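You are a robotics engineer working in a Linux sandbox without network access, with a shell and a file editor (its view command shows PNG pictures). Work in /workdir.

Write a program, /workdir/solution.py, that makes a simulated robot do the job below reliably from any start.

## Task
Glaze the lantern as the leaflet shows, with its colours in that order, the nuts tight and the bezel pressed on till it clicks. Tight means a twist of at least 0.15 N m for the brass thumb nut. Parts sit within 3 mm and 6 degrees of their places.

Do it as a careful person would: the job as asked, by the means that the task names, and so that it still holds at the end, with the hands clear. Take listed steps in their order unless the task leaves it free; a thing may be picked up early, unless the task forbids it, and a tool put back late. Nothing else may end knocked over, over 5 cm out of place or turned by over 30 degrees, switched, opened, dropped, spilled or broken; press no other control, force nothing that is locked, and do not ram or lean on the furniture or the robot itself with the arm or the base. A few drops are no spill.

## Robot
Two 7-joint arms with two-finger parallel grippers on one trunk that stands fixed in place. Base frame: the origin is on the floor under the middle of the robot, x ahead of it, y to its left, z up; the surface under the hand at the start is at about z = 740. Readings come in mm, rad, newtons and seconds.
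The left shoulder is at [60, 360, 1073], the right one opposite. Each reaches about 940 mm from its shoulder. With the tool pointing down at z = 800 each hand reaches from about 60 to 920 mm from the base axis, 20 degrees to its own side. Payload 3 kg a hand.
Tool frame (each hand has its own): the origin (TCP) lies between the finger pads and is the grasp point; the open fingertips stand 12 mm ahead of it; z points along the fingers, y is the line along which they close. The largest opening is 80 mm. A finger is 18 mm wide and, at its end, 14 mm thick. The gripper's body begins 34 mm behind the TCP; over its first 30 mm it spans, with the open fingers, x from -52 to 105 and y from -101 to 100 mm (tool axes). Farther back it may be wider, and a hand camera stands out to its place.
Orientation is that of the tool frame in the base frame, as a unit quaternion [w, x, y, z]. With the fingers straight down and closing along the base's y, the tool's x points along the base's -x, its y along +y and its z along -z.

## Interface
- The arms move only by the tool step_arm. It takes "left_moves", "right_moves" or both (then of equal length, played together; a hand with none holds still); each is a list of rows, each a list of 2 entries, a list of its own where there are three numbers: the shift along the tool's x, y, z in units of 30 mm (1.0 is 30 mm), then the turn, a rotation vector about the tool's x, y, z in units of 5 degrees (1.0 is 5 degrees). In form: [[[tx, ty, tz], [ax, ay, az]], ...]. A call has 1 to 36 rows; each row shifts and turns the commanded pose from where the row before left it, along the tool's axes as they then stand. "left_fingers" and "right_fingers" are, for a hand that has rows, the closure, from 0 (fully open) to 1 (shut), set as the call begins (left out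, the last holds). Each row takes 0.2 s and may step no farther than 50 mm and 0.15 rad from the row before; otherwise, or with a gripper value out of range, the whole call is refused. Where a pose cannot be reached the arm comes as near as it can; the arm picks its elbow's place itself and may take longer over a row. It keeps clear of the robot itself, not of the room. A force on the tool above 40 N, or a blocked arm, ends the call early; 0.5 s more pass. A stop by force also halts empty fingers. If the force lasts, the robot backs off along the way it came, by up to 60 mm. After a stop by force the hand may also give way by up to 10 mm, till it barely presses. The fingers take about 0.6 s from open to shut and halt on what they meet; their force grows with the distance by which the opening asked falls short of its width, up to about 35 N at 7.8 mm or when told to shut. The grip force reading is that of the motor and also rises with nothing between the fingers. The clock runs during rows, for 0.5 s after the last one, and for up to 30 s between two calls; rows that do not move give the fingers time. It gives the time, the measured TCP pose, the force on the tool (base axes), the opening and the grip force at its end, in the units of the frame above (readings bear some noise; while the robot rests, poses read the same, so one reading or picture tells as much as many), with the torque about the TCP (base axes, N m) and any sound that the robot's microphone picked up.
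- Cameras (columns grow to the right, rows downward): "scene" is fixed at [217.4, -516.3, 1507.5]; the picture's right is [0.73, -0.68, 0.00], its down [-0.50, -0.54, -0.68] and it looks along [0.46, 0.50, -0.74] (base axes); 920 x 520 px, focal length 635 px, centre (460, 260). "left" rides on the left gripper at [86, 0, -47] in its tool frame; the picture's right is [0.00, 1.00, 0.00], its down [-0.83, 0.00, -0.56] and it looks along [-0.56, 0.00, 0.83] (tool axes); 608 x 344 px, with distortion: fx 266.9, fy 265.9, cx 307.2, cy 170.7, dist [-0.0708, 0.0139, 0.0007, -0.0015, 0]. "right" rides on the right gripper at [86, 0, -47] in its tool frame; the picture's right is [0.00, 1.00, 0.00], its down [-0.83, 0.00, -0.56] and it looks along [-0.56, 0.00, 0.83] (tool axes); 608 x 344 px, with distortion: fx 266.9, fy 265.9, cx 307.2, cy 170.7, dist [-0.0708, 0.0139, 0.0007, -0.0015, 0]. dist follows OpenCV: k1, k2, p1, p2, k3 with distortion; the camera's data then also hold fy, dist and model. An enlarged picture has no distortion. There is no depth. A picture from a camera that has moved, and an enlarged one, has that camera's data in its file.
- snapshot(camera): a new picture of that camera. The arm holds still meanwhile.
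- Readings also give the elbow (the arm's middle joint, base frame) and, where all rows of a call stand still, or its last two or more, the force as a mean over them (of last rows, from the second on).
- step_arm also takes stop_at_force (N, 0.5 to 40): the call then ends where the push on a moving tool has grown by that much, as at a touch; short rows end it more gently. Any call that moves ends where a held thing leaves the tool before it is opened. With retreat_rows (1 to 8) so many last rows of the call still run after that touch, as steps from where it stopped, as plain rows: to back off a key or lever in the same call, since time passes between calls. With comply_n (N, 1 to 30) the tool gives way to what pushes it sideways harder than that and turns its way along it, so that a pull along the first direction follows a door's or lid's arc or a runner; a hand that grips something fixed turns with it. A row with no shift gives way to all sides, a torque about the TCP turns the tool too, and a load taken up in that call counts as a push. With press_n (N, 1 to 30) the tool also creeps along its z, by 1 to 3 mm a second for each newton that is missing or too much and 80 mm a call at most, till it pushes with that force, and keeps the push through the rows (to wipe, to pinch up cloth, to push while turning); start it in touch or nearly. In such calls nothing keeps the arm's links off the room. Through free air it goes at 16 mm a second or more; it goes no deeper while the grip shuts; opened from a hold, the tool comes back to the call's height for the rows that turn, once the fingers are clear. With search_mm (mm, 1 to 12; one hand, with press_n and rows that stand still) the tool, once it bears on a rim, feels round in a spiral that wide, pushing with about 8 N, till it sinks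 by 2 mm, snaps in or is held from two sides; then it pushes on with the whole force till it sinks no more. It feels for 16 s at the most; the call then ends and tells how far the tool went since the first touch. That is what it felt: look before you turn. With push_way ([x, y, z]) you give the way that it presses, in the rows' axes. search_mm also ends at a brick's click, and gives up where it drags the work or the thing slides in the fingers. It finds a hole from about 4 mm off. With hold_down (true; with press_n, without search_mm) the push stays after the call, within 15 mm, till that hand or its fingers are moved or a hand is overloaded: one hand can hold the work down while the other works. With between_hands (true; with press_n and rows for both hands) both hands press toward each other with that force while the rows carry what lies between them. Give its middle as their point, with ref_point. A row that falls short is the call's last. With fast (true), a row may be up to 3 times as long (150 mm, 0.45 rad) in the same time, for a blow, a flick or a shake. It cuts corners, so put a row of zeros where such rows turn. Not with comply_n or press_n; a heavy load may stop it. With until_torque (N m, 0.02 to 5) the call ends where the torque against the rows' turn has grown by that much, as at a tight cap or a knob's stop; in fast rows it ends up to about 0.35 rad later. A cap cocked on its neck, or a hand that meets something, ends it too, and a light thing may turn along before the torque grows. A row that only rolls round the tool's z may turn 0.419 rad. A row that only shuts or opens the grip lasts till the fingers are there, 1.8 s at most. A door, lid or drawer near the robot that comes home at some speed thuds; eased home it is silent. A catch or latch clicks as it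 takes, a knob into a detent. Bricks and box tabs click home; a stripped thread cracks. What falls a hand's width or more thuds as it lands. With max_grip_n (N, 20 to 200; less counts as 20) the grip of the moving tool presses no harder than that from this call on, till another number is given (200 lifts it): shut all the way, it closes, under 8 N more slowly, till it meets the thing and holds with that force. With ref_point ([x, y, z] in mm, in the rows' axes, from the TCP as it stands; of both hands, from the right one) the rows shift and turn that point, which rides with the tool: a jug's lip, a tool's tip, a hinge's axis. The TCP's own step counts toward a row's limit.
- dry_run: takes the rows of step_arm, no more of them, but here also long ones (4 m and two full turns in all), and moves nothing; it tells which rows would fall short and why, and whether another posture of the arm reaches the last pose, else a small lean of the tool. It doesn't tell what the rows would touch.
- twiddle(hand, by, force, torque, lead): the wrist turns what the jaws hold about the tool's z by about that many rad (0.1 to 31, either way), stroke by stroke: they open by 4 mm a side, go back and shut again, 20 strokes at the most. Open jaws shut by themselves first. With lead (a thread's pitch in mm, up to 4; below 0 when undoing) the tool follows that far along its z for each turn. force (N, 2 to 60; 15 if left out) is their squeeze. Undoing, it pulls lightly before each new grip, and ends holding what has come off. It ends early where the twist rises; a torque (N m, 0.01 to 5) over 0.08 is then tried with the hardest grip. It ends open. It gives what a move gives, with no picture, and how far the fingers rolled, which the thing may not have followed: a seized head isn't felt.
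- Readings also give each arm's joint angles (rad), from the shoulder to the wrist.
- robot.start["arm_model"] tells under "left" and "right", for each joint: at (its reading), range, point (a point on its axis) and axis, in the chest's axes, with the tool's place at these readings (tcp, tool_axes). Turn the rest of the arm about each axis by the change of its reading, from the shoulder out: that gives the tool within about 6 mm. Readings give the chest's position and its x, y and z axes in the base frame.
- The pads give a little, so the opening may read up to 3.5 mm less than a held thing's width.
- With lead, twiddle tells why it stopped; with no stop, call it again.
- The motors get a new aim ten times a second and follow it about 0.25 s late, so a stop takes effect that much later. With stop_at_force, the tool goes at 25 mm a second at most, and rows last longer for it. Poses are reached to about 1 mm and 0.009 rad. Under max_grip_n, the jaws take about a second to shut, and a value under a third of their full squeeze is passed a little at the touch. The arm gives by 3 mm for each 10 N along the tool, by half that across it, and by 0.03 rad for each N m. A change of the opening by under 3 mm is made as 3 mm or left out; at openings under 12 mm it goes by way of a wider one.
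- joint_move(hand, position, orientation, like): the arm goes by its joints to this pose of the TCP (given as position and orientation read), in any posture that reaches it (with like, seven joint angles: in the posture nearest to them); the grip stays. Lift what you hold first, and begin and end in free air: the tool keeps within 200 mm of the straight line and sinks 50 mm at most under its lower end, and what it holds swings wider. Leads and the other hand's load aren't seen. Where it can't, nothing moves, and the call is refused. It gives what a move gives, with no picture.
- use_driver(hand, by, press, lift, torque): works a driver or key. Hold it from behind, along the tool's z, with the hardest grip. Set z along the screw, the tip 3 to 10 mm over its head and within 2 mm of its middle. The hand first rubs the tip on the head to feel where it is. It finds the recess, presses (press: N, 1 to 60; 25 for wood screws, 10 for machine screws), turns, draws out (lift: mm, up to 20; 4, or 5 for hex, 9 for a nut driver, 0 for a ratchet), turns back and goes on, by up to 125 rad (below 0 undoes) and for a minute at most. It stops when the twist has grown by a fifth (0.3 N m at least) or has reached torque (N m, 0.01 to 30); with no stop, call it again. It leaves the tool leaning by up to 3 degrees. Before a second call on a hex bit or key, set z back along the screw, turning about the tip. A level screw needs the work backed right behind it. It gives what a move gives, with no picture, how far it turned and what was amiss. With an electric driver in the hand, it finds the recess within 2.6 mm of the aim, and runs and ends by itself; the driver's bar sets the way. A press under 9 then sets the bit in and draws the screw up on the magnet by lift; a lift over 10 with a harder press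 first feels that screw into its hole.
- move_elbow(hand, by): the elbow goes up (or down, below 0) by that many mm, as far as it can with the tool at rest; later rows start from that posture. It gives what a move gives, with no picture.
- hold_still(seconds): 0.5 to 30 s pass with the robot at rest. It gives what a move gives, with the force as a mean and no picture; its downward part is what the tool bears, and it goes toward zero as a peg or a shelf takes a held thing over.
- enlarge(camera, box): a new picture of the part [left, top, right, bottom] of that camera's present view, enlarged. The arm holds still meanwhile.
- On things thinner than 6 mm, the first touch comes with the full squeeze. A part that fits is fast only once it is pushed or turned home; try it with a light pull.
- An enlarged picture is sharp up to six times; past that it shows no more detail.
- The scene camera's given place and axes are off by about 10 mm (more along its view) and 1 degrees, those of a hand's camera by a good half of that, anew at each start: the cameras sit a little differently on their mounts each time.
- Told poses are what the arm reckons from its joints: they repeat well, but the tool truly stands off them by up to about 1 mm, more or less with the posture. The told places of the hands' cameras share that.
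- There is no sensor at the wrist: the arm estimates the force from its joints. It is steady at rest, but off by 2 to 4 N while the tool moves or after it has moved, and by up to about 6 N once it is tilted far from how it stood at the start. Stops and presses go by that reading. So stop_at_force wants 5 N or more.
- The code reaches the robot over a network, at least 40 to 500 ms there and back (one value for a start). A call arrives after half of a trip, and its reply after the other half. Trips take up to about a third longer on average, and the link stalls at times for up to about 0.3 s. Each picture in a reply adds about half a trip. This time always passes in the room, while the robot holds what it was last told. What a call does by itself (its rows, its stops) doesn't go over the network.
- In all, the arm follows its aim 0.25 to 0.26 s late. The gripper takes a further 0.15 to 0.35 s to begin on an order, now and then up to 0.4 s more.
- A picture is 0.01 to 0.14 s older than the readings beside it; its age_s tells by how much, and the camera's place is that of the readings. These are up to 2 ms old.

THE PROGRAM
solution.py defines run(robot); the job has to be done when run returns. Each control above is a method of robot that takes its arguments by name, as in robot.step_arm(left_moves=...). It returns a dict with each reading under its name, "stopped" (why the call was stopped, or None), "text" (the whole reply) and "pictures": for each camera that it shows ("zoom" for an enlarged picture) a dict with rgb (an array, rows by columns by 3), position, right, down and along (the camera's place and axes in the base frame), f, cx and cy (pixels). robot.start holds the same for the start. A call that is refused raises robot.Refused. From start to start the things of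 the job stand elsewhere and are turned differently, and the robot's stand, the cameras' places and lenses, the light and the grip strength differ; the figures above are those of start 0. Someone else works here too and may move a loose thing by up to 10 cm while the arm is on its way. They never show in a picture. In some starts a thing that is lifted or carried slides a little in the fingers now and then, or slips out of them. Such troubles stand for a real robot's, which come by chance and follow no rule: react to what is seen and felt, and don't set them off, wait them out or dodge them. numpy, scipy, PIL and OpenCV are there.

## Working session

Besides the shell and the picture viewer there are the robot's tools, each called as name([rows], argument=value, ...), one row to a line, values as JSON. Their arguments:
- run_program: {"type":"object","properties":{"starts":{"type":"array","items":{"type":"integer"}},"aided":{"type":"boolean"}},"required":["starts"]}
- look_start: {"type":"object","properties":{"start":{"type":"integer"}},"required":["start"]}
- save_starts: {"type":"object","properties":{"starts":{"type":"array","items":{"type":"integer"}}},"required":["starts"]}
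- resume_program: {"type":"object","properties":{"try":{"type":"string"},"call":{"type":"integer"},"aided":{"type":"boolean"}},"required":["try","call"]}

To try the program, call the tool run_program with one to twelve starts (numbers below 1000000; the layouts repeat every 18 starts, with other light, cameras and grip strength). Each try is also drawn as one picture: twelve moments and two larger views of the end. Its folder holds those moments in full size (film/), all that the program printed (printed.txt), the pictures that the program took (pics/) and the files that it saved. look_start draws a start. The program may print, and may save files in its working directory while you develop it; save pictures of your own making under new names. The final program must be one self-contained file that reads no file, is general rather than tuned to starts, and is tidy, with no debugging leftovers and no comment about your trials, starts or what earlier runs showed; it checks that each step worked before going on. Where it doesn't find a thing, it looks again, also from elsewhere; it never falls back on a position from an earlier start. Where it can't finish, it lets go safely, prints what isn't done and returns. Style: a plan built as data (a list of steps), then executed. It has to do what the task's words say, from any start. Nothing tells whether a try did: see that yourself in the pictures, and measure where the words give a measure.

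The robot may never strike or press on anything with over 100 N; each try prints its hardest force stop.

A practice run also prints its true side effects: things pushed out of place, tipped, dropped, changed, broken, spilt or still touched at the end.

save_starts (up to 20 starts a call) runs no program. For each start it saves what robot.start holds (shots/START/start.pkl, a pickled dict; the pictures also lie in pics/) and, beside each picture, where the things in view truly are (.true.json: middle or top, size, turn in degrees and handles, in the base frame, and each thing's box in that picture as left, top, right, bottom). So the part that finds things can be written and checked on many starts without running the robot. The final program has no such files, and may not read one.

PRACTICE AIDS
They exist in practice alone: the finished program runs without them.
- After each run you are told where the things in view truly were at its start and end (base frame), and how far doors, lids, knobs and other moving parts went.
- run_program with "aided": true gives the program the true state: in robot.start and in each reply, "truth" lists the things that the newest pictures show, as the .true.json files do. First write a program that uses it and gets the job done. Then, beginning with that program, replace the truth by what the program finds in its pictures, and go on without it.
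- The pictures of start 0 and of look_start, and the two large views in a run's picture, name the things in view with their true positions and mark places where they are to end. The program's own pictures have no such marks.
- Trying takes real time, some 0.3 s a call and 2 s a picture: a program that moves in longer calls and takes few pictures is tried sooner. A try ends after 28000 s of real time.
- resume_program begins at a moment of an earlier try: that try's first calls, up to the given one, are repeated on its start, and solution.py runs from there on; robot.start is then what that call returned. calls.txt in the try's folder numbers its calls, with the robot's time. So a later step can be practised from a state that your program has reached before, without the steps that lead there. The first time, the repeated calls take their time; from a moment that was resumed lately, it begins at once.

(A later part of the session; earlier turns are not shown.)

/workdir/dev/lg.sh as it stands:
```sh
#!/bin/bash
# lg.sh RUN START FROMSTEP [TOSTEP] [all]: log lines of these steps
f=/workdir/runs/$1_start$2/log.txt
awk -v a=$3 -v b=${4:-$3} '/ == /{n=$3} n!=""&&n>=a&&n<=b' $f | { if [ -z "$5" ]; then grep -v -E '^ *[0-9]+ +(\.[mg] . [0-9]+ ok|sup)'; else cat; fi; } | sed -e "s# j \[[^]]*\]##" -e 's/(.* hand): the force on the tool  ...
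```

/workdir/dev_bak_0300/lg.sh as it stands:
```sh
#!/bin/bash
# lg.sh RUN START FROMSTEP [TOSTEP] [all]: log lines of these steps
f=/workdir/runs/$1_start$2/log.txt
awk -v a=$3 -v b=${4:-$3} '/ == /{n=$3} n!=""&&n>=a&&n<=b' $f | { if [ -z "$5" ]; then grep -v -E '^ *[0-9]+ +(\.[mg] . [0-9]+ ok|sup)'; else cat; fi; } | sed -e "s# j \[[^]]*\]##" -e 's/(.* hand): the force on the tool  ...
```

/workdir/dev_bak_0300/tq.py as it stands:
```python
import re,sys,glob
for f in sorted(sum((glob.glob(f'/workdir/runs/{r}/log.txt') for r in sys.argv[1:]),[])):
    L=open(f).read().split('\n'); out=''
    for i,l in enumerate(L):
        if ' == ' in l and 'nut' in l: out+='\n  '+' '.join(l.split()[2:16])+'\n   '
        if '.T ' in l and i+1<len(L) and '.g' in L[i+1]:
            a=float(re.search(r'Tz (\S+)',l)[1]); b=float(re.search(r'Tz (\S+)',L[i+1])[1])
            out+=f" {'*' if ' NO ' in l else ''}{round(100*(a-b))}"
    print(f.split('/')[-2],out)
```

```bash
cd /workdir; for s in 115 123 112; do echo "--- $s"; dev/lg.sh 020 $s 18 19 all | cut -c1-190; done
```

```text
--- 115
1275 == 18 roundel -0 right cost 17 w45 tilt 15 drop 4.8 stroke 0 from [-20 201] call 730 wall 4073
1279 .m l 13 ok [599.6 560.0 1028.9] y-0 e [-0.4 0.0 -0.5] 0.1 F [-0 -2 1] Tz 0.01 Tt 0.01 gap 0.0 
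1283 .m r 17 ok [748.5 99.6 861.0] y30 e [-0.3 0.0 0.1] 0.3 F [-1 0 1] Tz 0.09 Tt 0.09 gap 62.8 
1283 sup roundel [128] 0.94
1284 .m r 2 ok [749.3 100.4 813.5] y30 e [0.0 -0.2 0.3] 0.2 F [-1 0 1] Tz -0.03 Tt -0.01 gap 62.8 
1286 .F r 5 ok [748.9 100.4 791.5] y30 e [-0.4 -0.2 0.3] 0.3 F [0 0 0] Tz -0.05 Tt -0.05 gap 62.8 
1288 .g r 1 ok [748.8 100.3 791.2] y30 e [-0.5 -0.3 -0.0] 0.3 F [0 0 0] Tz -0.04 Tt -0.04 gap 43.0 
1289 .m r 3 ok [749.4 100.6 810.8] y30 e [0.1 0.0 -0.4] 0.2 F [-1 -0 -1] Tz -0.03 Tt -0.04 gap 43.0 
1289 pick d [0.5 1.0 0.3 -0.0 0.0 -0.0] true-est [0.0 -1.0 -0.3]
1292 .m r 11 ok [768.0 -102.3 942.1] y59 e [-0.2 -0.1 0.1] 0.3 F [1 -0 0] Tz 0.11 Tt 0.07 gap 43.0 
1295 .m l 13 ok [632.3 136.4 1046.4] y-60 e [-0.3 0.0 -0.3] 0.3 F [-1 -0 1] Tz 0.21 Tt 0.17 gap 0.0 
1295 sup roundel [130, 129] 0.72
1295 sup roundel [130, 129] 0.76
1295 sup roundel [130, 129] 0.60
1295 hover v130 sup 0.60 d [1.9 1.4 0.2 0.2 -0.6 0.0] base d [-0.3 1.7 0.9 -0.4] at [768.7 -99.4 875.9 -1.3] true-est [0.6 -2.1 -0.4] tilt 1
1297 .m r 1 ok [768.6 -102.9 932.2] y58 e [0.4 -0.2 -0.5] 0.2 F [0 -1 0] Tz -0.01 Tt -0.02 gap 43.0 
1298 .F r 4 ok [767.8 -102.7 929.0] y59 e [-0.4 0.0 0.8] 0.3 F [2 -1 2] Tz 0.06 Tt 0.03 gap 43.0 
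1299 .g r 1 ok [767.8 -102.8 927.8] y59 e [-0.4 -0.1 -0.4] 0.4 F [2 -1 1] Tz 0.15 Tt 0.10 gap 52.9 
1301 .m r 5 ok [768.8 -102.4 1001.3] y59 e [0.6 0.3 -0.9] 0.4 F [2 -1 -1] Tz 0.12 Tt 0.04 gap 52.9 
1301 sup roundel [132, 131] 0.80
1301 sup roundel [132, 131] 0.80
1301 sup roundel [132, 131] 0.78
1301 check v132 sup 0.78 d [0.3 0.3 0.8 0.0 0.0 0.0] base d [-0.3 -0.1 -0.1 -0.0] at [768.4 -99.5 875.7 -1.3] true-est [0.4 -1.0 -0.1]
1301 == 19 bezel -0 left cost 6 w59 tilt 20 drop 0.0 stroke 0 from [74 174] call 747 wall 4121
1306 .m r 15 ok [600.3 -560.3 1029.7] y0 e [0.3 -0.3 0.3] 0.3 F [0 0 -1] Tz 0.05 Tt 0.05 gap 52.9 
1308 .m l 11 ok [841.1 75.7 847.3] y-30 e [0.0 -0.0 -0.5] 0.1 F [1 -2 1] Tz 0.21 Tt 0.17 gap 75.4 
1308 sup bezel [133] 0.61
1310 .m l 2 ok [841.3 73.4 799.1] y-30 e [0.3 -0.4 -0.2] 0.1 F [-1 -1 3] Tz 0.23 Tt 0.16 gap 75.4 
1311 .F l 5 ok [840.7 73.3 777.4] y-30 e [-0.3 -0.5 0.1] 0.1 F [-0 -1 3] Tz 0.25 Tt 0.22 gap 75.4 
1313 .g l 1 ok [840.9 73.6 777.6] y-30 e [-0.1 -0.2 0.3] 0.1 F [-1 -1 2] Tz 0.23 Tt 0.20 gap 58.1 
1314 .m l 3 ok [840.4 73.9 797.7] y-30 e [-0.6 0.1 0.4] 0.1 F [-0 -2 -2] Tz 0.00 Tt 0.01 gap 58.1 
1314 pick d [-0.1 -2.0 -0.5 -0.0 0.0 0.0] 
1317 .m l 12 ok [767.4 -99.1 948.1] y-31 e [-0.1 -0.1 0.6] 0.1 F [-2 -0 1] Tz 0.22 Tt 0.14 gap 58.1 
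1321 .m r 13 ok [632.0 -336.9 1047.3] y60 e [0.1 -0.1 0.2] 0.3 F [0 -0 1] Tz -0.03 Tt -0.11 gap 0.0 
1321 sup bezel [135, 134] 0.43
1321 sup bezel [135, 134] 0.25
1321 sup bezel [135, 134] 0.29
1321 hover v135 sup 0.29 d [-0.9 -0.7 -2.1 -3.1 -0.1 -0.1] base d [1.0 -2.5 -0.2 0.0] at [769.3 -102.0 875.6 -1.3] 
1322 .m l 1 ok [769.1 -102.1 949.0] y-31 e [0.1 0.2 -0.4] 0.1 F [-2 -1 0] Tz 0.21 Tt 0.12 gap 58.1 
1323 .m r 2 ok [632.9 -339.1 1047.5] y60 e [0.1 0.2 0.6] 0.4 F [0 -0 1] Tz -0.06 Tt -0.11 gap 0.0 
1323 sup bezel [137, 136] 0.44
1323 sup bezel [137, 136] 0.28
1323 sup bezel [137, 136] 0.32
1323 hover v137 sup 0.32 d [1.8 -1.3 0.7 -0.8 -0.5 0.0] base d [0.0 -0.2 -0.1 -0.0] at [769.3 -102.2 875.4 -1.4] 
1325 .m l 1 ok [768.1 -100.9 939.0] y-31 e [0.0 -0.1 0.4] 0.2 F [-2 -2 1] Tz 0.14 Tt 0.01 gap 58.1 
1327 .F l 9 ok [768.0 -101.1 919.9] y-31 e [-0.1 -0.3 1.6] 0.4 F [0 -2 5] Tz 0.17 Tt 0.15 gap 58.1 
1330 .F l 14 NO [768.4 -101.3 918.7] y-31 e [0.3 -0.5 14.4] 1.1 F [-3 2 20] Tz 0.03 Tt 0.13 gap 58.1 
1334 HEARD ['heard: snap']
1334 .F l 14 NO [769.3 -101.3 913.4] y-31 e [0.9 0.0 8.7] 0.4 F [-6 7 32] Tz -0.27 Tt -0.24 gap 58.9 
1337 .g l 1 ok [769.1 -101.1 914.0] y-32 e [-0.2 0.2 0.6] 1.5 F [-0 -1 2] Tz 0.12 Tt 0.08 gap 67.3 
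1338 .m l 5 NO [768.7 -100.5 909.9] y-32 e [-0.6 0.8 -77.5] 1.0 F [-1 -1 4] Tz 0.00 Tt 0.01 gap 67.3 row 2 (left hand): the force on the tool passed its limit at 40 N (th
1338 sup bezel [139, 138] 0.59
1338 sup bezel [139, 138] 0.57
1338 sup bezel [139, 138] 0.42
1338 check v139 sup 0.42 d [0.6 -0.1 0.7 0.0 0.0 -0.0] base d [0.3 -0.2 -0.6 0.1] at [769.6 -102.4 874.8 -1.2] 
1343 .m l 21 ok [599.5 559.3 1031.2] y-0 e [-0.5 -0.7 1.8] 0.4 F [-2 -2 1] Tz 0.07 Tt 0.07 gap 67.3 
1344 elbow l [0.4 0.2 -0.8 2.0 0.1 1.0 -0.4] [0.4 0.2 -0.8 2.0 0.1 1.0 -0.4] [0.1 -0.3 -0.1]
1348 .m r 13 ok [601.0 -560.8 1028.8] y0 e [1.0 -0.8 -0.6] 0.5 F [2 0 1] Tz -0.14 Tt -0.14 gap 0.0 
1348 END wall 4213
--- 123
1263 == 18 roundel -0 right cost 12 w45 tilt 10 drop 4.6 stroke 0 from [-18 199] call 701 wall 3929
1267 .m l 14 ok [600.1 560.1 1030.3] y0 e [0.1 0.1 0.4] 0.2 F [0 -0 -1] Tz 0.26 Tt 0.26 gap 0.0 
1268 elbow l [0.6 0.2 -1.0 2.0 0.2 1.0 -0.5] [0.6 0.2 -1.0 2.0 0.2 1.0 -0.5] [0.2 -0.5 -0.1]
1271 .m r 12 ok [751.2 48.7 860.5] y60 e [0.7 -0.3 -0.8] 0.2 F [2 -1 0] Tz 0.00 Tt -0.10 gap 63.1 
1271 sup roundel [108] 0.95
1272 .m r 2 ok [749.8 50.3 814.7] y60 e [0.5 0.3 1.2] 0.2 F [1 -2 2] Tz 0.01 Tt -0.06 gap 63.1 
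1274 .F r 5 ok [749.2 49.8 790.5] y60 e [-0.1 -0.2 -1.0] 0.4 F [1 -2 2] Tz 0.05 Tt -0.02 gap 63.1 
1276 .g r 1 ok [749.2 49.8 790.4] y60 e [-0.1 -0.2 -1.1] 0.4 F [1 -2 2] Tz 0.06 Tt -0.01 gap 43.2 
1277 .m r 3 ok [748.9 49.9 810.9] y60 e [-0.4 -0.1 -0.6] 0.4 F [1 -1 -2] Tz 0.07 Tt 0.03 gap 43.2 
1277 pick d [-1.2 1.0 0.2 -0.0 0.0 0.0] true-est [0.5 -0.5 -0.7]
1280 .m r 11 ok [769.3 -150.6 943.6] y60 e [-0.1 -0.1 0.2] 0.4 F [1 -0 2] Tz 0.19 Tt 0.14 gap 43.2 
1283 .m l 14 ok [632.1 87.6 1046.9] y-60 e [-0.1 -1.0 -0.8] 0.4 F [1 0 -1] Tz 0.03 Tt 0.17 gap 0.0 
1284 elbow l [1.0 0.1 -0.6 2.1 0.8 0.6 -1.3] [1.0 0.1 -0.6 2.1 0.8 0.6 -1.3] [0.0 0.5 0.0]
1284 sup roundel [110, 109] 0.80
1284 sup roundel [110, 109] 0.80
1284 sup roundel [110, 109] 0.67
1284 hover v110 sup 0.67 d [0.4 1.5 0.2 0.9 -0.5 -0.1] base d [-0.4 0.2 -1.2 -0.0] at [769.3 -149.7 876.5 0.4] true-est [0.5 -1.1 -0.1] tilt 1
1286 .m r 1 ok [769.9 -150.8 932.5] y60 e [-0.1 0.4 0.5] 0.1 F [2 -1 2] Tz 0.01 Tt -0.05 gap 43.2 
1287 .F r 2 ok [770.2 -151.6 931.0] y60 e [0.2 -0.4 -0.3] 0.2 F [2 -2 2] Tz -0.01 Tt -0.07 gap 43.2 
1288 .g r 1 ok [770.2 -151.6 931.1] y60 e [0.2 -0.4 -0.2] 0.1 F [2 -2 2] Tz -0.01 Tt -0.07 gap 53.2 
1289 .m r 5 ok [770.2 -151.5 1005.1] y60 e [0.2 -0.3 -0.2] 0.2 F [4 -1 1] Tz 0.03 Tt -0.05 gap 53.2 
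1289 sup roundel [112, 111] 0.88
1289 sup roundel [112, 111] 0.88
1289 sup roundel [112, 111] 0.77
1289 check v112 sup 0.77 d [-0.3 -0.7 0.9 -0.0 0.0 0.0] base d [0.0 0.2 -0.2 0.1] at [769.4 -149.5 876.3 0.5] true-est [0.2 -1.7 -0.8]
1289 == 19 bezel -0 left cost 9 w59 tilt 30 drop 0.0 stroke 0 from [74 173] call 720 wall 3982
1294 .m r 13 ok [599.7 -560.0 1030.9] y-0 e [-0.3 0.0 1.0] 0.3 F [2 -1 2] Tz -0.13 Tt -0.13 gap 53.2 
1297 .m l 11 ok [841.4 24.7 848.4] y-30 e [-0.4 -0.0 -0.2] 0.4 F [-1 0 -1] Tz 0.25 Tt 0.22 gap 75.0 
1298 elbow l [0.8 1.2 -0.6 1.1 1.0 0.6 -0.6] [0.6 1.1 -0.3 1.1 0.6 0.5 -0.5] [0.5 0.3 0.2]
1298 sup bezel [113] 0.57
1299 .m l 2 ok [841.8 25.3 801.2] y-30 e [0.3 -0.4 1.0] 0.3 F [-1 -0 -1] Tz 0.29 Tt 0.27 gap 75.0 
1301 .F l 5 ok [841.3 25.7 778.1] y-30 e [-0.2 0.0 -0.1] 0.3 F [-0 -2 -1] Tz 0.15 Tt 0.07 gap 75.0 
1303 .g l 1 ok [841.2 25.5 778.0] y-30 e [-0.3 -0.2 -0.2] 0.3 F [-0 -2 -1] Tz 0.18 Tt 0.11 gap 58.1 
1304 .m l 3 ok [841.0 25.3 797.2] y-30 e [-0.5 -0.4 -1.0] 0.3 F [0 -2 -2] Tz 0.19 Tt 0.11 gap 58.1 
1304 pick d [-0.3 1.0 -0.5 -0.0 -0.0 -0.0] 
1307 .m l 12 ok [768.3 -148.2 949.0] y-30 e [0.7 0.3 0.9] 0.2 F [-1 1 -2] Tz 0.11 Tt 0.09 gap 58.1 
1310 .m r 13 ok [631.9 -386.7 1047.2] y60 e [-0.5 -0.3 0.6] 0.4 F [1 -1 2] Tz 0.07 Tt -0.06 gap 0.0 
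1310 sup bezel [115, 114] 0.66
1310 sup bezel [115, 114] 0.66
1310 sup bezel [115, 114] 0.58
1310 hover v115 sup 0.58 d [0.4 1.2 -0.9 0.1 0.8 -0.2] base d [2.0 -1.5 -1.1 -0.1] at [771.3 -150.9 875.2 0.3] 
1312 .m l 1 ok [768.3 -150.2 938.8] y-30 e [-0.1 0.4 0.9] 0.2 F [-1 1 -4] Tz -0.10 Tt -0.03 gap 58.1 
1314 .F l 9 ok [768.8 -150.6 919.4] y-30 e [0.4 0.0 1.8] 0.3 F [-1 0 1] Tz 0.10 Tt 0.03 gap 58.1 
1318 .F l 14 NO [769.1 -150.8 918.6] y-30 e [0.7 -0.2 15.0] 1.0 F [-4 2 18] Tz 0.00 Tt -0.01 gap 58.1 
1320 HEARD ['heard: snap']
1320 .F l 14 NO [769.3 -150.5 916.2] y-30 e [0.2 0.3 11.6] 0.4 F [-4 4 -1] Tz 0.14 Tt 0.16 gap 58.0 row 9 (left hand): the force on the tool passed its limit at 40 N (the
1322 .g l 1 ok [769.3 -150.5 916.1] y-30 e [0.0 0.0 -0.1] 0.0 F [-1 0 -2] Tz 0.16 Tt 0.14 gap 67.0 
1324 .m l 5 ok [769.6 -150.3 988.8] y-30 e [0.3 0.2 -1.4] 0.2 F [0 1 -1] Tz 0.18 Tt 0.26 gap 67.0 
1325 .m r 2 ok [633.8 -388.0 1046.0] y60 e [-0.6 -0.1 0.5] 0.3 F [1 1 3] Tz 0.08 Tt 0.05 gap 0.0 
1325 sup bezel [117, 116] 0.70
1325 sup bezel [117, 116] 0.69
1325 sup bezel [117, 116] 0.55
1325 check v117 sup 0.55 d [-0.6 0.2 2.4 0.0 -0.0 -0.0] base d [-0.5 1.0 0.4 -0.0] at [770.9 -150.0 875.6 0.3] 
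1330 .m l 21 ok [602.2 560.5 1027.1] y-0 e [2.2 0.5 -2.8] 0.7 F [-0 1 0] Tz -0.01 Tt -0.01 gap 67.0 
1331 elbow l [0.5 0.2 -0.9 2.0 0.2 1.0 -0.5] [0.5 0.2 -0.9 2.0 0.2 1.0 -0.5] [0.2 -0.3 0.1]
1334 .m r 13 ok [599.8 -559.8 1030.5] y-0 e [-0.2 0.2 0.6] 0.2 F [3 -2 2] Tz 0.03 Tt 0.03 gap 0.0 
1334 END wall 4065
--- 112
1383 == 18 roundel -0 right cost 17 w45 tilt 20 drop 5.9 stroke 0 from [-20 201] call 829 wall 4260
1388 .m l 13 ok [598.8 559.4 1030.2] y0 e [-1.2 -0.6 0.0] 0.3 F [1 -1 1] Tz 0.07 Tt 0.07 gap 0.0 
1391 .m r 13 ok [748.7 101.6 862.9] y60 e [-0.7 0.3 -0.3] 0.2 F [-2 1 0] Tz -0.05 Tt 0.04 gap 63.2 
1391 sup roundel [152] 0.90
1392 .m r 2 ok [749.9 98.2 814.7] y60 e [0.2 0.3 0.6] 0.3 F [-0 1 2] Tz 0.16 Tt 0.22 gap 63.2 
1394 .F r 5 ok [749.7 97.1 791.4] y60 e [-0.0 -0.8 -0.7] 0.3 F [0 1 2] Tz 0.04 Tt 0.10 gap 63.2 
1395 .g r 1 ok [749.7 97.3 791.5] y60 e [-0.0 -0.6 -0.6] 0.4 F [0 0 2] Tz 0.03 Tt 0.09 gap 43.2 
1397 .m r 3 ok [749.7 96.8 812.0] y60 e [-0.0 -1.1 -0.1] 0.3 F [0 1 1] Tz 0.02 Tt 0.09 gap 43.2 
1397 pick d [0.3 -3.5 -1.1 -0.0 0.0 0.0] true-est [-0.3 1.2 -1.0]
1399 .m r 11 ok [768.7 -99.5 944.6] y59 e [-0.7 0.3 0.3] 0.2 F [0 1 1] Tz 0.10 Tt 0.15 gap 43.2 
1403 .m l 13 ok [631.5 138.1 1048.8] y-60 e [-0.1 -0.2 1.8] 0.2 F [2 -1 3] Tz -0.23 Tt -0.19 gap 0.0 
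1403 sup roundel [154, 153] 0.78
1403 sup roundel [154, 153] 0.78
1403 sup roundel [154, 153] 0.73
1403 hover v154 sup 0.73 d [1.0 -1.3 -0.3 -1.2 -0.9 0.2] base d [1.0 -1.2 -0.1 0.2] at [771.1 -99.6 876.4 -0.6] true-est [-0.0 -0.1 0.2] tilt 1
1404 .m r 1 ok [768.6 -101.0 934.8] y59 e [-0.4 0.1 0.3] 0.2 F [1 0 1] Tz -0.02 Tt -0.01 gap 43.2 
1405 .F r 4 ok [769.3 -100.9 930.3] y59 e [0.3 0.2 -0.0] 0.2 F [-0 0 1] Tz 0.08 Tt 0.12 gap 43.2 
1407 .g r 1 ok [769.4 -100.8 929.4] y59 e [0.4 0.3 -0.9] 0.2 F [-0 0 1] Tz 0.14 Tt 0.15 gap 53.0 
1408 .m r 5 ok [769.4 -101.3 1004.4] y59 e [0.4 -0.2 0.1] 0.2 F [0 1 1] Tz -0.19 Tt -0.15 gap 53.0 
1408 sup roundel [156, 155] 0.87
1408 sup roundel [156, 155] 0.85
1408 sup roundel [156, 155] 0.80
1408 check v156 sup 0.80 d [-0.0 0.2 0.8 -0.0 0.0 0.0] base d [-0.1 0.0 -0.4 0.1] at [771.0 -99.6 876.0 -0.6] true-est [-0.9 0.5 -0.6]
1408 == 19 bezel -0 left cost 7 w59 tilt 25 drop 0.0 stroke 0 from [72 175] call 846 wall 4291
1413 .m r 15 ok [599.9 -559.6 1030.4] y-0 e [-0.1 0.4 0.2] 0.2 F [1 1 1] Tz 0.02 Tt 0.02 gap 53.0 
1415 .m l 11 ok [841.3 77.4 847.9] y-45 e [-0.4 0.7 -0.7] 0.1 F [1 0 1] Tz -0.22 Tt -0.14 gap 75.5 
1415 sup bezel [157] 0.67
1417 .m l 2 ok [841.9 78.2 800.3] y-45 e [-0.1 0.1 -0.6] 0.2 F [1 -0 1] Tz -0.11 Tt -0.13 gap 75.5 
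1418 .F l 5 ok [842.0 77.6 778.4] y-45 e [0.0 -0.5 -0.5] 0.2 F [1 0 2] Tz -0.02 Tt -0.05 gap 75.5 
1420 .g l 1 ok [841.9 77.4 778.6] y-45 e [-0.1 -0.7 -0.3] 0.0 F [1 0 2] Tz -0.03 Tt -0.07 gap 58.8 
1421 .m l 3 ok [841.7 77.6 798.3] y-45 e [-0.3 -0.5 -0.6] 0.0 F [1 0 0] Tz -0.19 Tt -0.17 gap 58.8 
1421 pick d [0.2 1.4 0.3 -0.0 -0.0 -0.0] 
1424 .m l 12 ok [771.0 -99.1 947.1] y-61 e [0.5 -0.4 -0.3] 0.3 F [2 -0 1] Tz -0.08 Tt -0.02 gap 58.8 
1427 .m r 13 ok [633.9 -336.1 1046.6] y60 e [0.0 0.3 -0.2] 0.3 F [0 1 2] Tz 0.08 Tt 0.15 gap 0.0 
1427 sup bezel [159, 158] 0.48
1427 sup bezel [159, 158] 0.46
1427 sup bezel [159, 158] 0.38
1427 hover v159 sup 0.38 d [-0.7 0.2 -0.3 -0.8 0.9 0.0] base d [1.0 1.8 0.1 0.1] at [772.0 -97.7 876.1 -0.5] 
1429 .m l 1 ok [771.4 -97.7 937.6] y-60 e [0.1 -0.3 -0.3] 0.1 F [2 0 2] Tz -0.10 Tt -0.02 gap 58.8 
1432 .F l 8 NO [771.0 -97.6 920.9] y-60 e [-0.3 -0.2 3.3] 0.1 F [2 -0 2] Tz -0.09 Tt -0.00 gap 58.8 row 8 
1435 .F l 14 NO [770.9 -97.7 919.3] y-60 e [-0.1 -0.1 12.4] 0.4 F [-5 3 18] Tz -0.08 Tt 0.06 gap 58.8 
1438 HEARD ['heard: snap']
1438 .F l 14 NO [771.4 -98.8 913.9] y-61 e [0.5 -1.1 8.6] 0.5 F [-9 4 31] Tz 0.01 Tt 0.25 gap 58.8 
1440 .g l 1 ok [771.4 -98.8 913.8] y-61 e [0.0 0.0 -0.1] 0.1 F [2 0 2] Tz 0.01 Tt 0.03 gap 66.6 
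1442 .m l 5 NO [772.2 -99.4 966.4] y-60 e [0.8 -0.6 -21.5] 1.0 F [2 -1 1] Tz -0.09 Tt -0.03 gap 66.6 
1442 sup bezel [161, 160] 0.61
1442 sup bezel [161, 160] 0.58
1442 sup bezel [161, 160] 0.44
1442 check v161 sup 0.44 d [-0.4 0.1 2.6 0.0 -0.0 0.0] base d [-0.0 0.2 -0.2 0.1] at [771.9 -97.5 876.0 -0.4] 
1445 .m l 6 ok [708.4 -29.3 1045.7] y-72 e [0.3 0.8 0.6] 0.3 F [1 -0 1] Tz 0.08 Tt 0.08 gap 0.0 
1445 sup bezel [164, 163] 0.60
1445 sup bezel [164, 163] 0.58
1445 sup bezel [164, 163] 0.40
1445 check v164 sup 0.40 d [0.5 -0.8 2.5 0.0 -0.0 0.0] base d [-0.3 -1.2 -0.2 -0.1] at [771.6 -98.7 875.8 -0.5] 
1448 .m l 11 ok [681.3 -69.0 1044.7] y7 e [-0.5 -0.6 -0.2] 0.3 F [1 -1 0] Tz -0.01 Tt -0.01 gap 0.0 
1448 sup bezel [167, 166] 0.61
1448 sup bezel [167, 166] 0.64
1448 sup bezel [167, 166] 0.48
1448 check v167 sup 0.48 d [-0.3 0.8 2.7 0.0 -0.0 0.0] base d [0.6 0.9 0.5 -0.1] at [772.2 -97.9 876.3 -0.6] 
1454 .m l 19 ok [602.0 560.7 1029.6] y0 e [2.0 0.7 -0.6] 0.1 F [1 -1 0] Tz -0.03 Tt -0.03 gap 0.0 
1455 elbow l [0.4 0.2 -0.8 2.0 0.2 1.0 -0.5] [0.4 0.2 -0.8 2.0 0.2 1.0 -0.5] [0.1 -0.3 0.0]
1458 .m r 13 ok [600.1 -559.6 1030.1] y0 e [0.1 0.4 -0.1] 0.2 F [1 0 2] Tz 0.09 Tt 0.09 gap 0.0 
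1458 END wall 4365
```

```bash
cd /workdir; dev/lg.sh 020 112 15 15 all | cut -c1-150 | head -120; cat dev/tq.py
```

```text
 537 == 15 nut -0 right cost 31 w22 tilt 20 drop 0.0 stroke 85 from [-150 -53] call 338 wall 1773
 543 .m l 13 ok [599.4 560.5 1030.4] y0 e [-0.6 0.5 0.2] 0.2 F [1 1 -0] Tz 0.15 Tt 0.15 gap 0.0 
 546 .m r 9 ok [619.3 -154.1 846.4] y60 e [-0.3 0.1 -0.2] 0.4 F [-1 0 1] Tz 0.05 Tt 0.11 gap 34.3 
 546 sup nut [119] 0.50
 547 .m r 2 ok [619.5 -156.4 799.0] y60 e [0.0 0.3 0.3] 0.5 F [1 1 1] Tz 0.16 Tt 0.16 gap 34.3 
 548 .F r 5 ok [619.7 -156.7 777.4] y60 e [0.2 0.0 0.7] 0.3 F [0 0 1] Tz 0.03 Tt 0.04 gap 34.3 
 550 .g r 1 ok [619.7 -156.8 777.4] y60 e [0.2 -0.1 0.7] 0.3 F [-0 -0 1] Tz 0.02 Tt 0.05 gap 21.1 
 551 .m r 3 ok [619.1 -156.7 797.2] y60 e [-0.4 0.0 0.5] 0.3 F [0 -1 -1] Tz 0.03 Tt 0.06 gap 21.1 
 551 pick d [-0.2 -2.5 0.1 0.0 -0.0 -0.0] 
 554 .m r 13 ok [830.1 -66.3 916.6] y70 e [-0.5 -0.1 0.1] 0.2 F [0 0 1] Tz 0.01 Tt 0.04 gap 21.1 
 557 .m l 13 ok [631.8 136.5 1046.2] y-60 e [-0.3 -0.4 -0.8] 0.2 F [1 1 3] Tz -0.35 Tt -0.20 gap 0.0 
 557 sup nut [121, 120] 0.61
 557 sup nut [121, 120] 0.69
 557 sup nut [121, 120] 0.60
 557 hover v121 sup 0.60 d [-0.0 -1.4 -0.6 -0.0 -0.1 0.0] base d [0.4 0.0 -0.2 -0.1] at [770.5 -99.8 760.0 -0.4] 
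 559 .m r 1 ok [829.8 -65.1 907.5] y70 e [0.0 0.7 0.5] 0.2 F [0 0 0] Tz 0.06 Tt 0.05 gap 21.1 
 561 .F r 5 ok [829.9 -65.9 902.4] y70 e [0.1 -0.1 2.9] 0.3 F [-2 0 4] Tz 0.00 Tt 0.02 gap 20.7 
 564 .m r 15 ok [829.2 -64.9 902.1] y-15 e [0.1 -0.2 1.2] 0.5 F [2 1 4] Tz 0.12 Tt 0.09 gap 20.7 
 565 .m r 2 ok [829.2 -64.9 902.1] y-15 e [0.0 0.0 -4.0] 0.3 F [3 4 -4] Tz 0.14 Tt 0.08 gap 20.7 
 567 .g r 1 ok [829.2 -64.9 902.1] y-15 e [0.0 0.0 -4.0] 0.3 F [0 0 1] Tz 0.16 Tt 0.11 gap 27.9 
 569 .m r 4 ok [829.4 -66.6 898.0] y70 e [-0.4 -0.4 -0.2] 0.3 F [0 1 1] Tz -0.06 Tt -0.03 gap 27.9 
 570 .g r 1 ok [829.7 -66.7 898.1] y69 e [0.1 -0.4 0.0] 0.5 F [-1 1 2] Tz -0.09 Tt -0.05 gap 20.7 
 573 .T r 11 ok [828.3 -64.3 898.1] y-16 e [-0.8 0.6 -0.1] 0.2 F [-6 -0 -0] Tz 0.03 Tt 0.00 gap 20.7 
 574 .g r 1 ok [828.3 -64.3 898.3] y-16 e [-0.8 0.6 0.1] 0.1 F [-1 0 -0] Tz 0.05 Tt 0.01 gap 27.5 
 576 .m r 4 ok [830.7 -66.9 898.6] y70 e [0.7 -1.0 0.4] 0.3 F [-0 -0 1] Tz 0.15 Tt 0.18 gap 27.5 
 577 .g r 1 ok [830.1 -66.4 898.9] y70 e [-0.5 0.4 0.4] 0.2 F [-3 0 1] Tz 0.18 Tt 0.18 gap 21.4 
 580 .T r 11 ok [829.0 -64.5 898.4] y-16 e [-0.4 0.1 0.2] 0.4 F [-1 0 -0] Tz 0.16 Tt 0.14 gap 21.4 
 581 .g r 1 ok [829.0 -64.6 898.4] y-16 e [-0.4 -0.0 0.2] 0.3 F [-0 -0 -0] Tz 0.19 Tt 0.17 gap 27.2 
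 583 .m r 4 ok [830.0 -65.6 898.4] y70 e [-0.3 0.4 0.2] 0.3 F [0 0 1] Tz 0.09 Tt 0.10 gap 27.2 
 584 .g r 1 ok [830.2 -66.2 898.8] y69 e [0.0 -0.4 0.6] 0.2 F [-0 1 1] Tz 0.02 Tt 0.10 gap 20.7 
 587 .T r 11 ok [829.3 -64.7 898.4] y-16 e [-0.3 -0.0 0.2] 0.3 F [-2 3 0] Tz 0.08 Tt 0.03 gap 20.7 
 588 .g r 1 ok [829.5 -65.6 898.4] y-16 e [-0.1 -0.9 0.2] 0.4 F [-0 1 0] Tz 0.08 Tt 0.06 gap 27.9 
 590 .m r 4 ok [829.8 -66.1 898.3] y70 e [-0.5 -0.0 0.1] 0.4 F [-0 1 1] Tz 0.05 Tt 0.08 gap 27.9 
 591 .g r 1 ok [830.0 -66.9 899.1] y70 e [-0.1 -0.8 0.9] 0.1 F [-2 1 2] Tz 0.23 Tt 0.25 gap 20.7 
 594 .T r 11 ok [829.0 -64.6 898.6] y-16 e [-0.6 0.2 0.4] 0.3 F [-6 2 0] Tz 0.02 Tt -0.03 gap 20.7 
 596 .g r 1 ok [829.1 -64.7 898.7] y-16 e [-0.5 0.1 0.5] 0.3 F [1 0 -1] Tz 0.01 Tt -0.03 gap 27.5 
 597 .m r 4 ok [830.7 -66.9 898.9] y70 e [0.4 -0.8 0.7] 0.2 F [1 0 3] Tz 0.10 Tt 0.06 gap 27.5 
 598 .g r 1 ok [829.8 -67.3 898.5] y70 e [-0.8 -0.6 -0.2] 0.4 F [-3 0 1] Tz 0.18 Tt 0.12 gap 21.4 
 601 .T r 11 ok [828.4 -64.1 898.4] y-15 e [-1.2 0.7 0.2] 0.3 F [-4 0 1] Tz 0.08 Tt 0.04 gap 21.4 
 603 .g r 1 ok [828.4 -64.0 898.4] y-15 e [-1.2 0.8 0.2] 0.3 F [0 0 0] Tz 0.10 Tt 0.05 gap 27.2 
 604 .m r 4 ok [830.2 -66.6 898.8] y70 e [-0.2 -0.8 0.6] 0.3 F [-0 1 1] Tz 0.00 Tt 0.06 gap 27.2 
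 605 .g r 1 ok [830.2 -66.2 897.8] y70 e [-0.0 0.2 -0.8] 0.2 F [-2 -0 1] Tz 0.16 Tt 0.15 gap 20.7 
 608 .T r 11 ok [829.4 -64.6 897.7] y-16 e [-0.3 -0.1 -0.5] 0.6 F [-6 -0 1] Tz 0.10 Tt 0.04 gap 20.7 
 610 .g r 1 ok [829.3 -64.5 897.6] y-16 e [-0.4 -0.0 -0.6] 0.5 F [0 0 0] Tz 0.12 Tt 0.06 gap 27.5 
 612 .m r 4 ok [831.0 -67.2 897.8] y69 e [0.7 -1.2 -0.4] 0.5 F [1 -0 1] Tz 0.01 Tt 0.05 gap 27.5 
 613 .g r 1 ok [830.2 -66.4 897.8] y69 e [-0.8 0.8 -0.0] 0.1 F [-2 0 1] Tz 0.04 Tt 0.06 gap 21.1 
 616 .T r 11 ok [829.5 -64.5 897.5] y-15 e [-0.1 0.2 -0.7] 0.3 F [-1 -2 0] Tz 0.17 Tt 0.03 gap 21.1 
 617 .g r 1 ok [829.9 -64.2 898.0] y-15 e [0.3 0.5 -0.2] 0.3 F [-1 -0 0] Tz 0.13 Tt 0.06 gap 27.2 
 619 .m r 4 ok [830.9 -66.2 897.9] y69 e [0.5 -0.3 -0.3] 0.1 F [1 -0 0] Tz 0.08 Tt 0.12 gap 27.2 
 620 .g r 1 ok [830.4 -65.9 898.1] y69 e [-0.2 0.1 0.1] 0.2 F [-1 1 2] Tz 0.02 Tt 0.06 gap 21.1 
 623 .T r 11 ok [829.8 -64.5 898.0] y-15 e [0.1 0.1 -0.2] 0.1 F [-1 -1 -0] Tz 0.05 Tt 0.01 gap 21.1 
 624 .g r 1 ok [829.9 -64.6 898.1] y-15 e [0.2 -0.0 -0.1] 0.1 F [0 -0 -0] Tz 0.07 Tt 0.02 gap 27.2 
 626 .m r 4 ok [830.7 -66.1 898.3] y70 e [0.3 -0.3 0.1] 0.3 F [0 0 -0] Tz 0.12 Tt 0.16 gap 27.2 
 626 .g r 1 ok [830.4 -65.9 898.3] y70 e [-0.1 -0.0 0.1] 0.1 F [-1 1 0] Tz 0.17 Tt 0.19 gap 20.7 
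 629 .T r 11 ok [829.6 -64.4 897.9] y-16 e [-0.2 0.1 -0.3] 0.3 F [-1 1 0] Tz 0.04 Tt 0.06 gap 20.7 
 630 .g r 1 ok [829.6 -64.5 898.0] y-16 e [-0.2 -0.0 -0.2] 0.3 F [0 0 0] Tz 0.05 Tt 0.07 gap 27.5 
 632 .m r 4 ok [830.5 -66.8 897.7] y69 e [0.0 -1.0 -0.5] 0.3 F [0 -0 0] Tz 0.12 Tt 0.13 gap 27.5 
 634 .g r 1 ok [830.4 -66.3 898.5] y69 e [-0.1 0.3 0.7] 0.1 F [-1 1 1] Tz 0.20 Tt 0.21 gap 21.4 
 636 .T r 11 ok [829.4 -64.5 898.1] y-15 e [-0.4 -0.0 -0.1] 0.3 F [-5 -0 -0] Tz 0.14 Tt 0.12 gap 21.4 
 638 .g r 1 ok [829.4 -64.5 898.1] y-15 e [-0.4 -0.0 -0.1] 0.4 F [0 0 -0] Tz 0.16 Tt 0.14 gap 27.2 
 640 .m r 4 ok [830.9 -66.0 898.7] y70 e [0.4 -0.1 0.5] 0.2 F [2 -1 1] Tz 0.21 Tt 0.18 gap 27.2 
 641 .g r 1 ok [830.6 -65.9 898.8] y70 e [-0.1 0.1 0.4] 0.1 F [0 0 1] Tz 0.18 Tt 0.17 gap 21.1 
 644 .T r 11 ok [830.2 -64.8 898.7] y-16 e [0.3 -0.2 0.5] 0.5 F [-1 4 0] Tz 0.07 Tt 0.01 gap 20.7 
 645 .g r 1 ok [830.2 -64.9 898.8] y-15 e [0.3 -0.3 0.6] 0.1 F [0 1 0] Tz 0.08 Tt 0.06 gap 27.9 
 647 .m r 4 ok [830.9 -66.5 898.3] y70 e [0.3 -0.5 0.1] 0.1 F [0 0 -0] Tz 0.12 Tt 0.13 gap 27.9 
 648 .g r 1 ok [830.4 -66.3 898.3] y70 e [-0.3 -0.1 0.1] 0.3 F [-2 1 -0] Tz 0.12 Tt 0.13 gap 20.7 
 651 .T r 11 ok [829.9 -64.6 898.2] y-15 e [0.0 0.1 0.0] 0.2 F [-2 3 0] Tz 0.03 Tt -0.04 gap 20.7 
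 652 .g r 1 ok [830.2 -65.2 898.6] y-15 e [0.3 -0.5 0.4] 0.1 F [-0 1 -0] Tz 0.04 Tt 0.02 gap 27.5 
 654 .m r 4 ok [831.1 -66.3 899.5] y70 e [0.5 -0.4 1.3] 0.6 F [0 0 1] Tz 0.06 Tt 0.10 gap 27.5 
 655 .g r 1 ok [830.6 -66.4 899.3] y69 e [-0.5 -0.1 -0.2] 0.8 F [-2 -0 2] Tz 0.15 Tt 0.18 gap 21.1 
 658 .T r 11 ok [829.6 -64.5 899.0] y-16 e [-0.3 0.1 0.8] 0.7 F [-1 3 2] Tz 0.12 Tt 0.08 gap 21.1 
 660 .g r 1 ok [829.6 -64.6 898.9] y-16 e [-0.3 -0.0 0.7] 1.0 F [-0 0 -0] Tz 0.13 Tt 0.10 gap 27.2 
 661 .m r 4 ok [831.0 -66.9 897.7] y69 e [0.2 -0.9 -0.5] 0.5 F [0 2 2] Tz 0.10 Tt 0.12 gap 27.2 
 662 .g r 1 ok [830.6 -66.3 897.5] y69 e [-0.3 0.3 -0.3] 0.4 F [-2 3 1] Tz 0.07 Tt 0.11 gap 20.7 
 665 .T r 11 ok [829.6 -64.5 897.3] y-15 e [-0.5 0.2 -0.9] 0.2 F [-2 4 -0] Tz 0.15 Tt 0.11 gap 20.7 
 666 .g r 1 ok [830.2 -65.3 897.7] y-16 e [0.1 -0.6 -0.5] 0.2 F [-1 1 -0] Tz 0.03 Tt -0.01 gap 27.5 
 668 .m r 4 ok [831.3 -66.8 898.2] y69 e [0.6 -0.9 0.0] 0.2 F [1 0 0] Tz 0.00 Tt -0.01 gap 27.5 
 669 .g r 1 ok [830.7 -66.5 898.3] y70 e [-0.4 0.0 0.1] 0.2 F [-3 1 1] Tz 0.01 Tt 0.00 gap 21.1 
 672 .T r 11 ok [829.6 -64.7 898.1] y-16 e [-0.5 -0.1 -0.1] 0.5 F [-1 1 0] Tz 0.14 Tt 0.06 gap 21.1 
 673 .g r 1 ok [829.6 -64.7 898.2] y-16 e [-0.5 -0.1 0.0] 0.4 F [-0 1 0] Tz 0.14 Tt 0.08 gap 27.2 
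 675 .m r 4 ok [831.1 -67.0 898.0] y69 e [0.3 -0.8 -0.2] 0.5 F [-0 1 1] Tz -0.08 Tt 0.01 gap 27.2 
 676 .g r 1 ok [830.4 -66.6 898.6] y69 e [-0.6 0.1 0.5] 0.3 F [-1 2 0] Tz -0.05 Tt 0.05 gap 21.1 
 679 .T r 11 ok [829.3 -64.3 898.1] y-16 e [-0.9 0.6 -0.1] 0.4 F [-3 3 0] Tz 0.16 Tt 0.11 gap 21.1 
 680 .g r 1 ok [829.7 -65.5 898.3] y-15 e [-0.5 -0.6 0.1] 0.2 F [-0 1 -1] Tz 0.14 Tt 0.13 gap 27.2 
 682 .m r 4 ok [830.5 -66.0 898.2] y70 e [-0.2 -0.2 0.0] 0.3 F [0 0 1] Tz -0.05 Tt -0.01 gap 27.2 
 683 .g r 1 ok [830.7 -65.7 898.7] y70 e [0.1 0.2 0.5] 0.2 F [1 0 2] Tz -0.07 Tt -0.03 gap 20.4 
 686 .T r 11 ok [830.4 -65.0 898.3] y-16 e [0.4 -0.5 0.1] 0.4 F [-2 4 0] Tz 0.05 Tt 0.09 gap 20.4 
 688 .g r 1 ok [830.4 -65.0 898.3] y-16 e [0.4 -0.5 0.1] 0.3 F [-1 1 0] Tz 0.08 Tt 0.12 gap 27.5 
 689 .m r 4 ok [831.1 -67.0 898.4] y70 e [0.6 -0.9 0.2] 0.1 F [0 0 0] Tz 0.11 Tt 0.12 gap 27.5 
 690 .g r 1 ok [830.7 -66.6 898.5] y69 e [-0.2 0.1 0.2] 0.2 F [-0 1 0] Tz 0.14 Tt 0.13 gap 21.1 
 694 .T r 11 ok [829.6 -64.6 898.1] y-16 e [-0.3 0.3 -0.1] 0.4 F [-0 4 0] Tz 0.05 Tt 0.03 gap 21.1 
 695 .g r 1 ok [829.8 -65.0 898.2] y-15 e [-0.1 -0.1 0.0] 0.2 F [-0 0 -0] Tz 0.02 Tt -0.02 gap 27.2 
 697 .m r 4 ok [831.2 -67.5 897.9] y70 e [0.3 -1.4 -0.3] 0.2 F [1 0 1] Tz 0.08 Tt 0.10 gap 27.2 
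 698 .g r 1 ok [830.6 -66.2 898.1] y70 e [-0.6 1.3 0.2] 0.0 F [1 0 1] Tz 0.06 Tt 0.09 gap 21.1 
 700 .T r 11 ok [830.1 -64.9 898.0] y-16 e [-0.1 -0.1 -0.2] 0.3 F [-2 0 0] Tz 0.10 Tt 0.05 gap 20.7 
 702 .g r 1 ok [829.7 -64.0 899.0] y-16 e [-0.5 0.8 0.8] 0.3 F [-0 0 0] Tz 0.05 Tt -0.00 gap 27.9 
 704 .m r 4 ok [830.0 -65.2 898.4] y70 e [-0.6 1.0 0.2] 0.1 F [-1 0 2] Tz 0.09 Tt 0.12 gap 27.9 
 705 .g r 1 ok [830.9 -65.1 898.7] y69 e [0.8 0.3 0.4] 0.1 F [2 0 1] Tz 0.05 Tt 0.09 gap 20.4 
 708 .T r 11 ok [830.4 -64.5 898.6] y-15 e [0.4 0.4 0.4] 0.2 F [-2 0 1] Tz 0.06 Tt 0.02 gap 20.4 
 710 .g r 1 ok [830.7 -65.5 898.2] y-15 e [0.7 -0.6 0.0] 0.3 F [-1 1 1] Tz 0.11 Tt 0.09 gap 27.5 
 712 .m r 4 ok [830.6 -66.6 899.0] y70 e [-0.1 -0.9 0.8] 0.4 F [-0 1 1] Tz -0.02 Tt 0.04 gap 27.5 
 713 .g r 1 ok [830.7 -65.9 897.9] y70 e [0.1 0.5 -1.0] 0.5 F [-4 -0 2] Tz 0.07 Tt 0.12 gap 21.1 
 716 .T r 11 ok [829.6 -64.5 897.6] y-15 e [-0.4 -0.1 -0.6] 0.4 F [-5 -1 0] Tz 0.11 Tt 0.08 gap 21.1 
 717 .g r 1 ok [829.6 -64.5 897.7] y-15 e [-0.4 -0.1 -0.5] 0.4 F [-0 -0 -0] Tz 0.10 Tt 0.05 gap 27.2 
 719 .m r 4 ok [831.7 -65.7 897.9] y69 e [1.0 0.2 -0.3] 0.2 F [1 1 0] Tz 0.11 Tt 0.11 gap 27.2 
 720 .g r 1 ok [831.2 -65.0 897.9] y69 e [-0.2 0.8 -0.1] 0.2 F [-1 2 1] Tz 0.09 Tt 0.08 gap 20.7 
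 723 .T r 11 ok [831.0 -64.7 897.6] y-16 e [1.0 -0.1 -0.6] 0.3 F [3 4 -0] Tz 0.09 Tt 0.08 gap 20.7 
 725 .g r 1 ok [831.0 -64.8 897.6] y-16 e [1.0 -0.2 -0.6] 0.7 F [-1 1 0] Tz 0.14 Tt 0.14 gap 27.5 
 727 .m r 4 ok [831.1 -67.1 898.0] y69 e [0.2 -1.3 -0.2] 0.1 F [-0 0 1] Tz 0.01 Tt 0.09 gap 27.5 
 728 .g r 1 ok [830.4 -66.3 898.4] y69 e [-0.7 0.7 0.4] 0.0 F [-5 -0 0] Tz 0.09 Tt 0.17 gap 21.1 
 731 .T r 11 ok [829.8 -64.3 898.0] y-15 e [-0.4 0.2 -0.2] 0.5 F [-4 -1 -1] Tz -0.03 Tt -0.05 gap 21.1 
 733 .g r 1 ok [830.6 -64.5 898.6] y-15 e [0.4 -0.0 0.4] 0.3 F [-1 1 -1] Tz 0.08 Tt 0.07 gap 27.9 
 734 .m r 4 ok [830.4 -65.6 899.0] y70 e [-0.2 0.0 0.8] 0.3 F [-1 1 1] Tz -0.05 Tt 0.01 gap 27.9 
 735 .g r 1 ok [830.5 -66.1 898.5] y70 e [-0.0 -0.5 -0.2] 0.3 F [0 -0 1] Tz 0.00 Tt 0.03 gap 21.1 
 738 .T r 11 ok [829.8 -64.3 898.3] y-16 e [-0.2 0.1 0.1] 0.5 F [-2 3 0] Tz 0.24 Tt 0.20 gap 21.1 
 739 .g r 1 ok [830.9 -64.9 898.0] y-15 e [0.9 -0.5 -0.2] 0.1 F [-0 1 -0] Tz 0.19 Tt 0.18 gap 27.2 
 741 .m r 4 ok [831.5 -66.7 898.4] y69 e [0.8 -1.0 0.2] 0.3 F [1 0 1] Tz 0.09 Tt 0.15 gap 27.2 
 742 .g r 1 ok [830.8 -66.4 897.9] y70 e [-0.6 0.2 -0.5] 0.2 F [-2 1 1] Tz 0.11 Tt 0.16 gap 20.4 
 745 .T r 11 NO [830.1 -65.1 898.0] y6 e [0.1 -0.7 -0.2] 21.3 F [1 1 0] Tz 0.04 Tt -0.02 gap 21.1 row 9 (right hand): the torque grew by the amount as
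 746 .g r 1 ok [830.1 -65.1 898.0] y6 e [0.0 0.0 0.0] 0.0 F [0 0 0] Tz 0.04 Tt 0.01 gap 26.9 
import re,sys,glob
# per nut: cumulative turns at each torque stop / angle turned in that stroke
for f in sorted(sum((glob.glob(f'/workdir/runs/{r}_start*/log.txt') for r in sys.argv[1:]),[])):
    for blk in open(f).read().split(' == ')[1:]:
        h=blk.split('\n')[0]
        if ' nut ' not in h or '.T ' not in blk: continue
        tot=int(h.split('stroke ')[1].split()[0]); out=''; y=0; zs=[]
        for l in blk.split('\n'):
            m=re.search(r'\.(\w) . \d+ (\S+) \[([^]]*)\] y(\S+)',l)
            if not m: continue
            if m[1]=='T':
                a=(y-int(m[4])+20)%360-20; tot+=a; zs.append(float(m[3].split()[2]))
                out+=f' {tot/360:.2f}/{a}' if m[2]=='NO' else '.'
            y=int(m[4])
        print(f.split('/')[-2][-3:],' '.join(h.split()[3:4]+h.split()[7:9]),out,f'z{min(zs):.0f}-{max(zs):.0f}')
```

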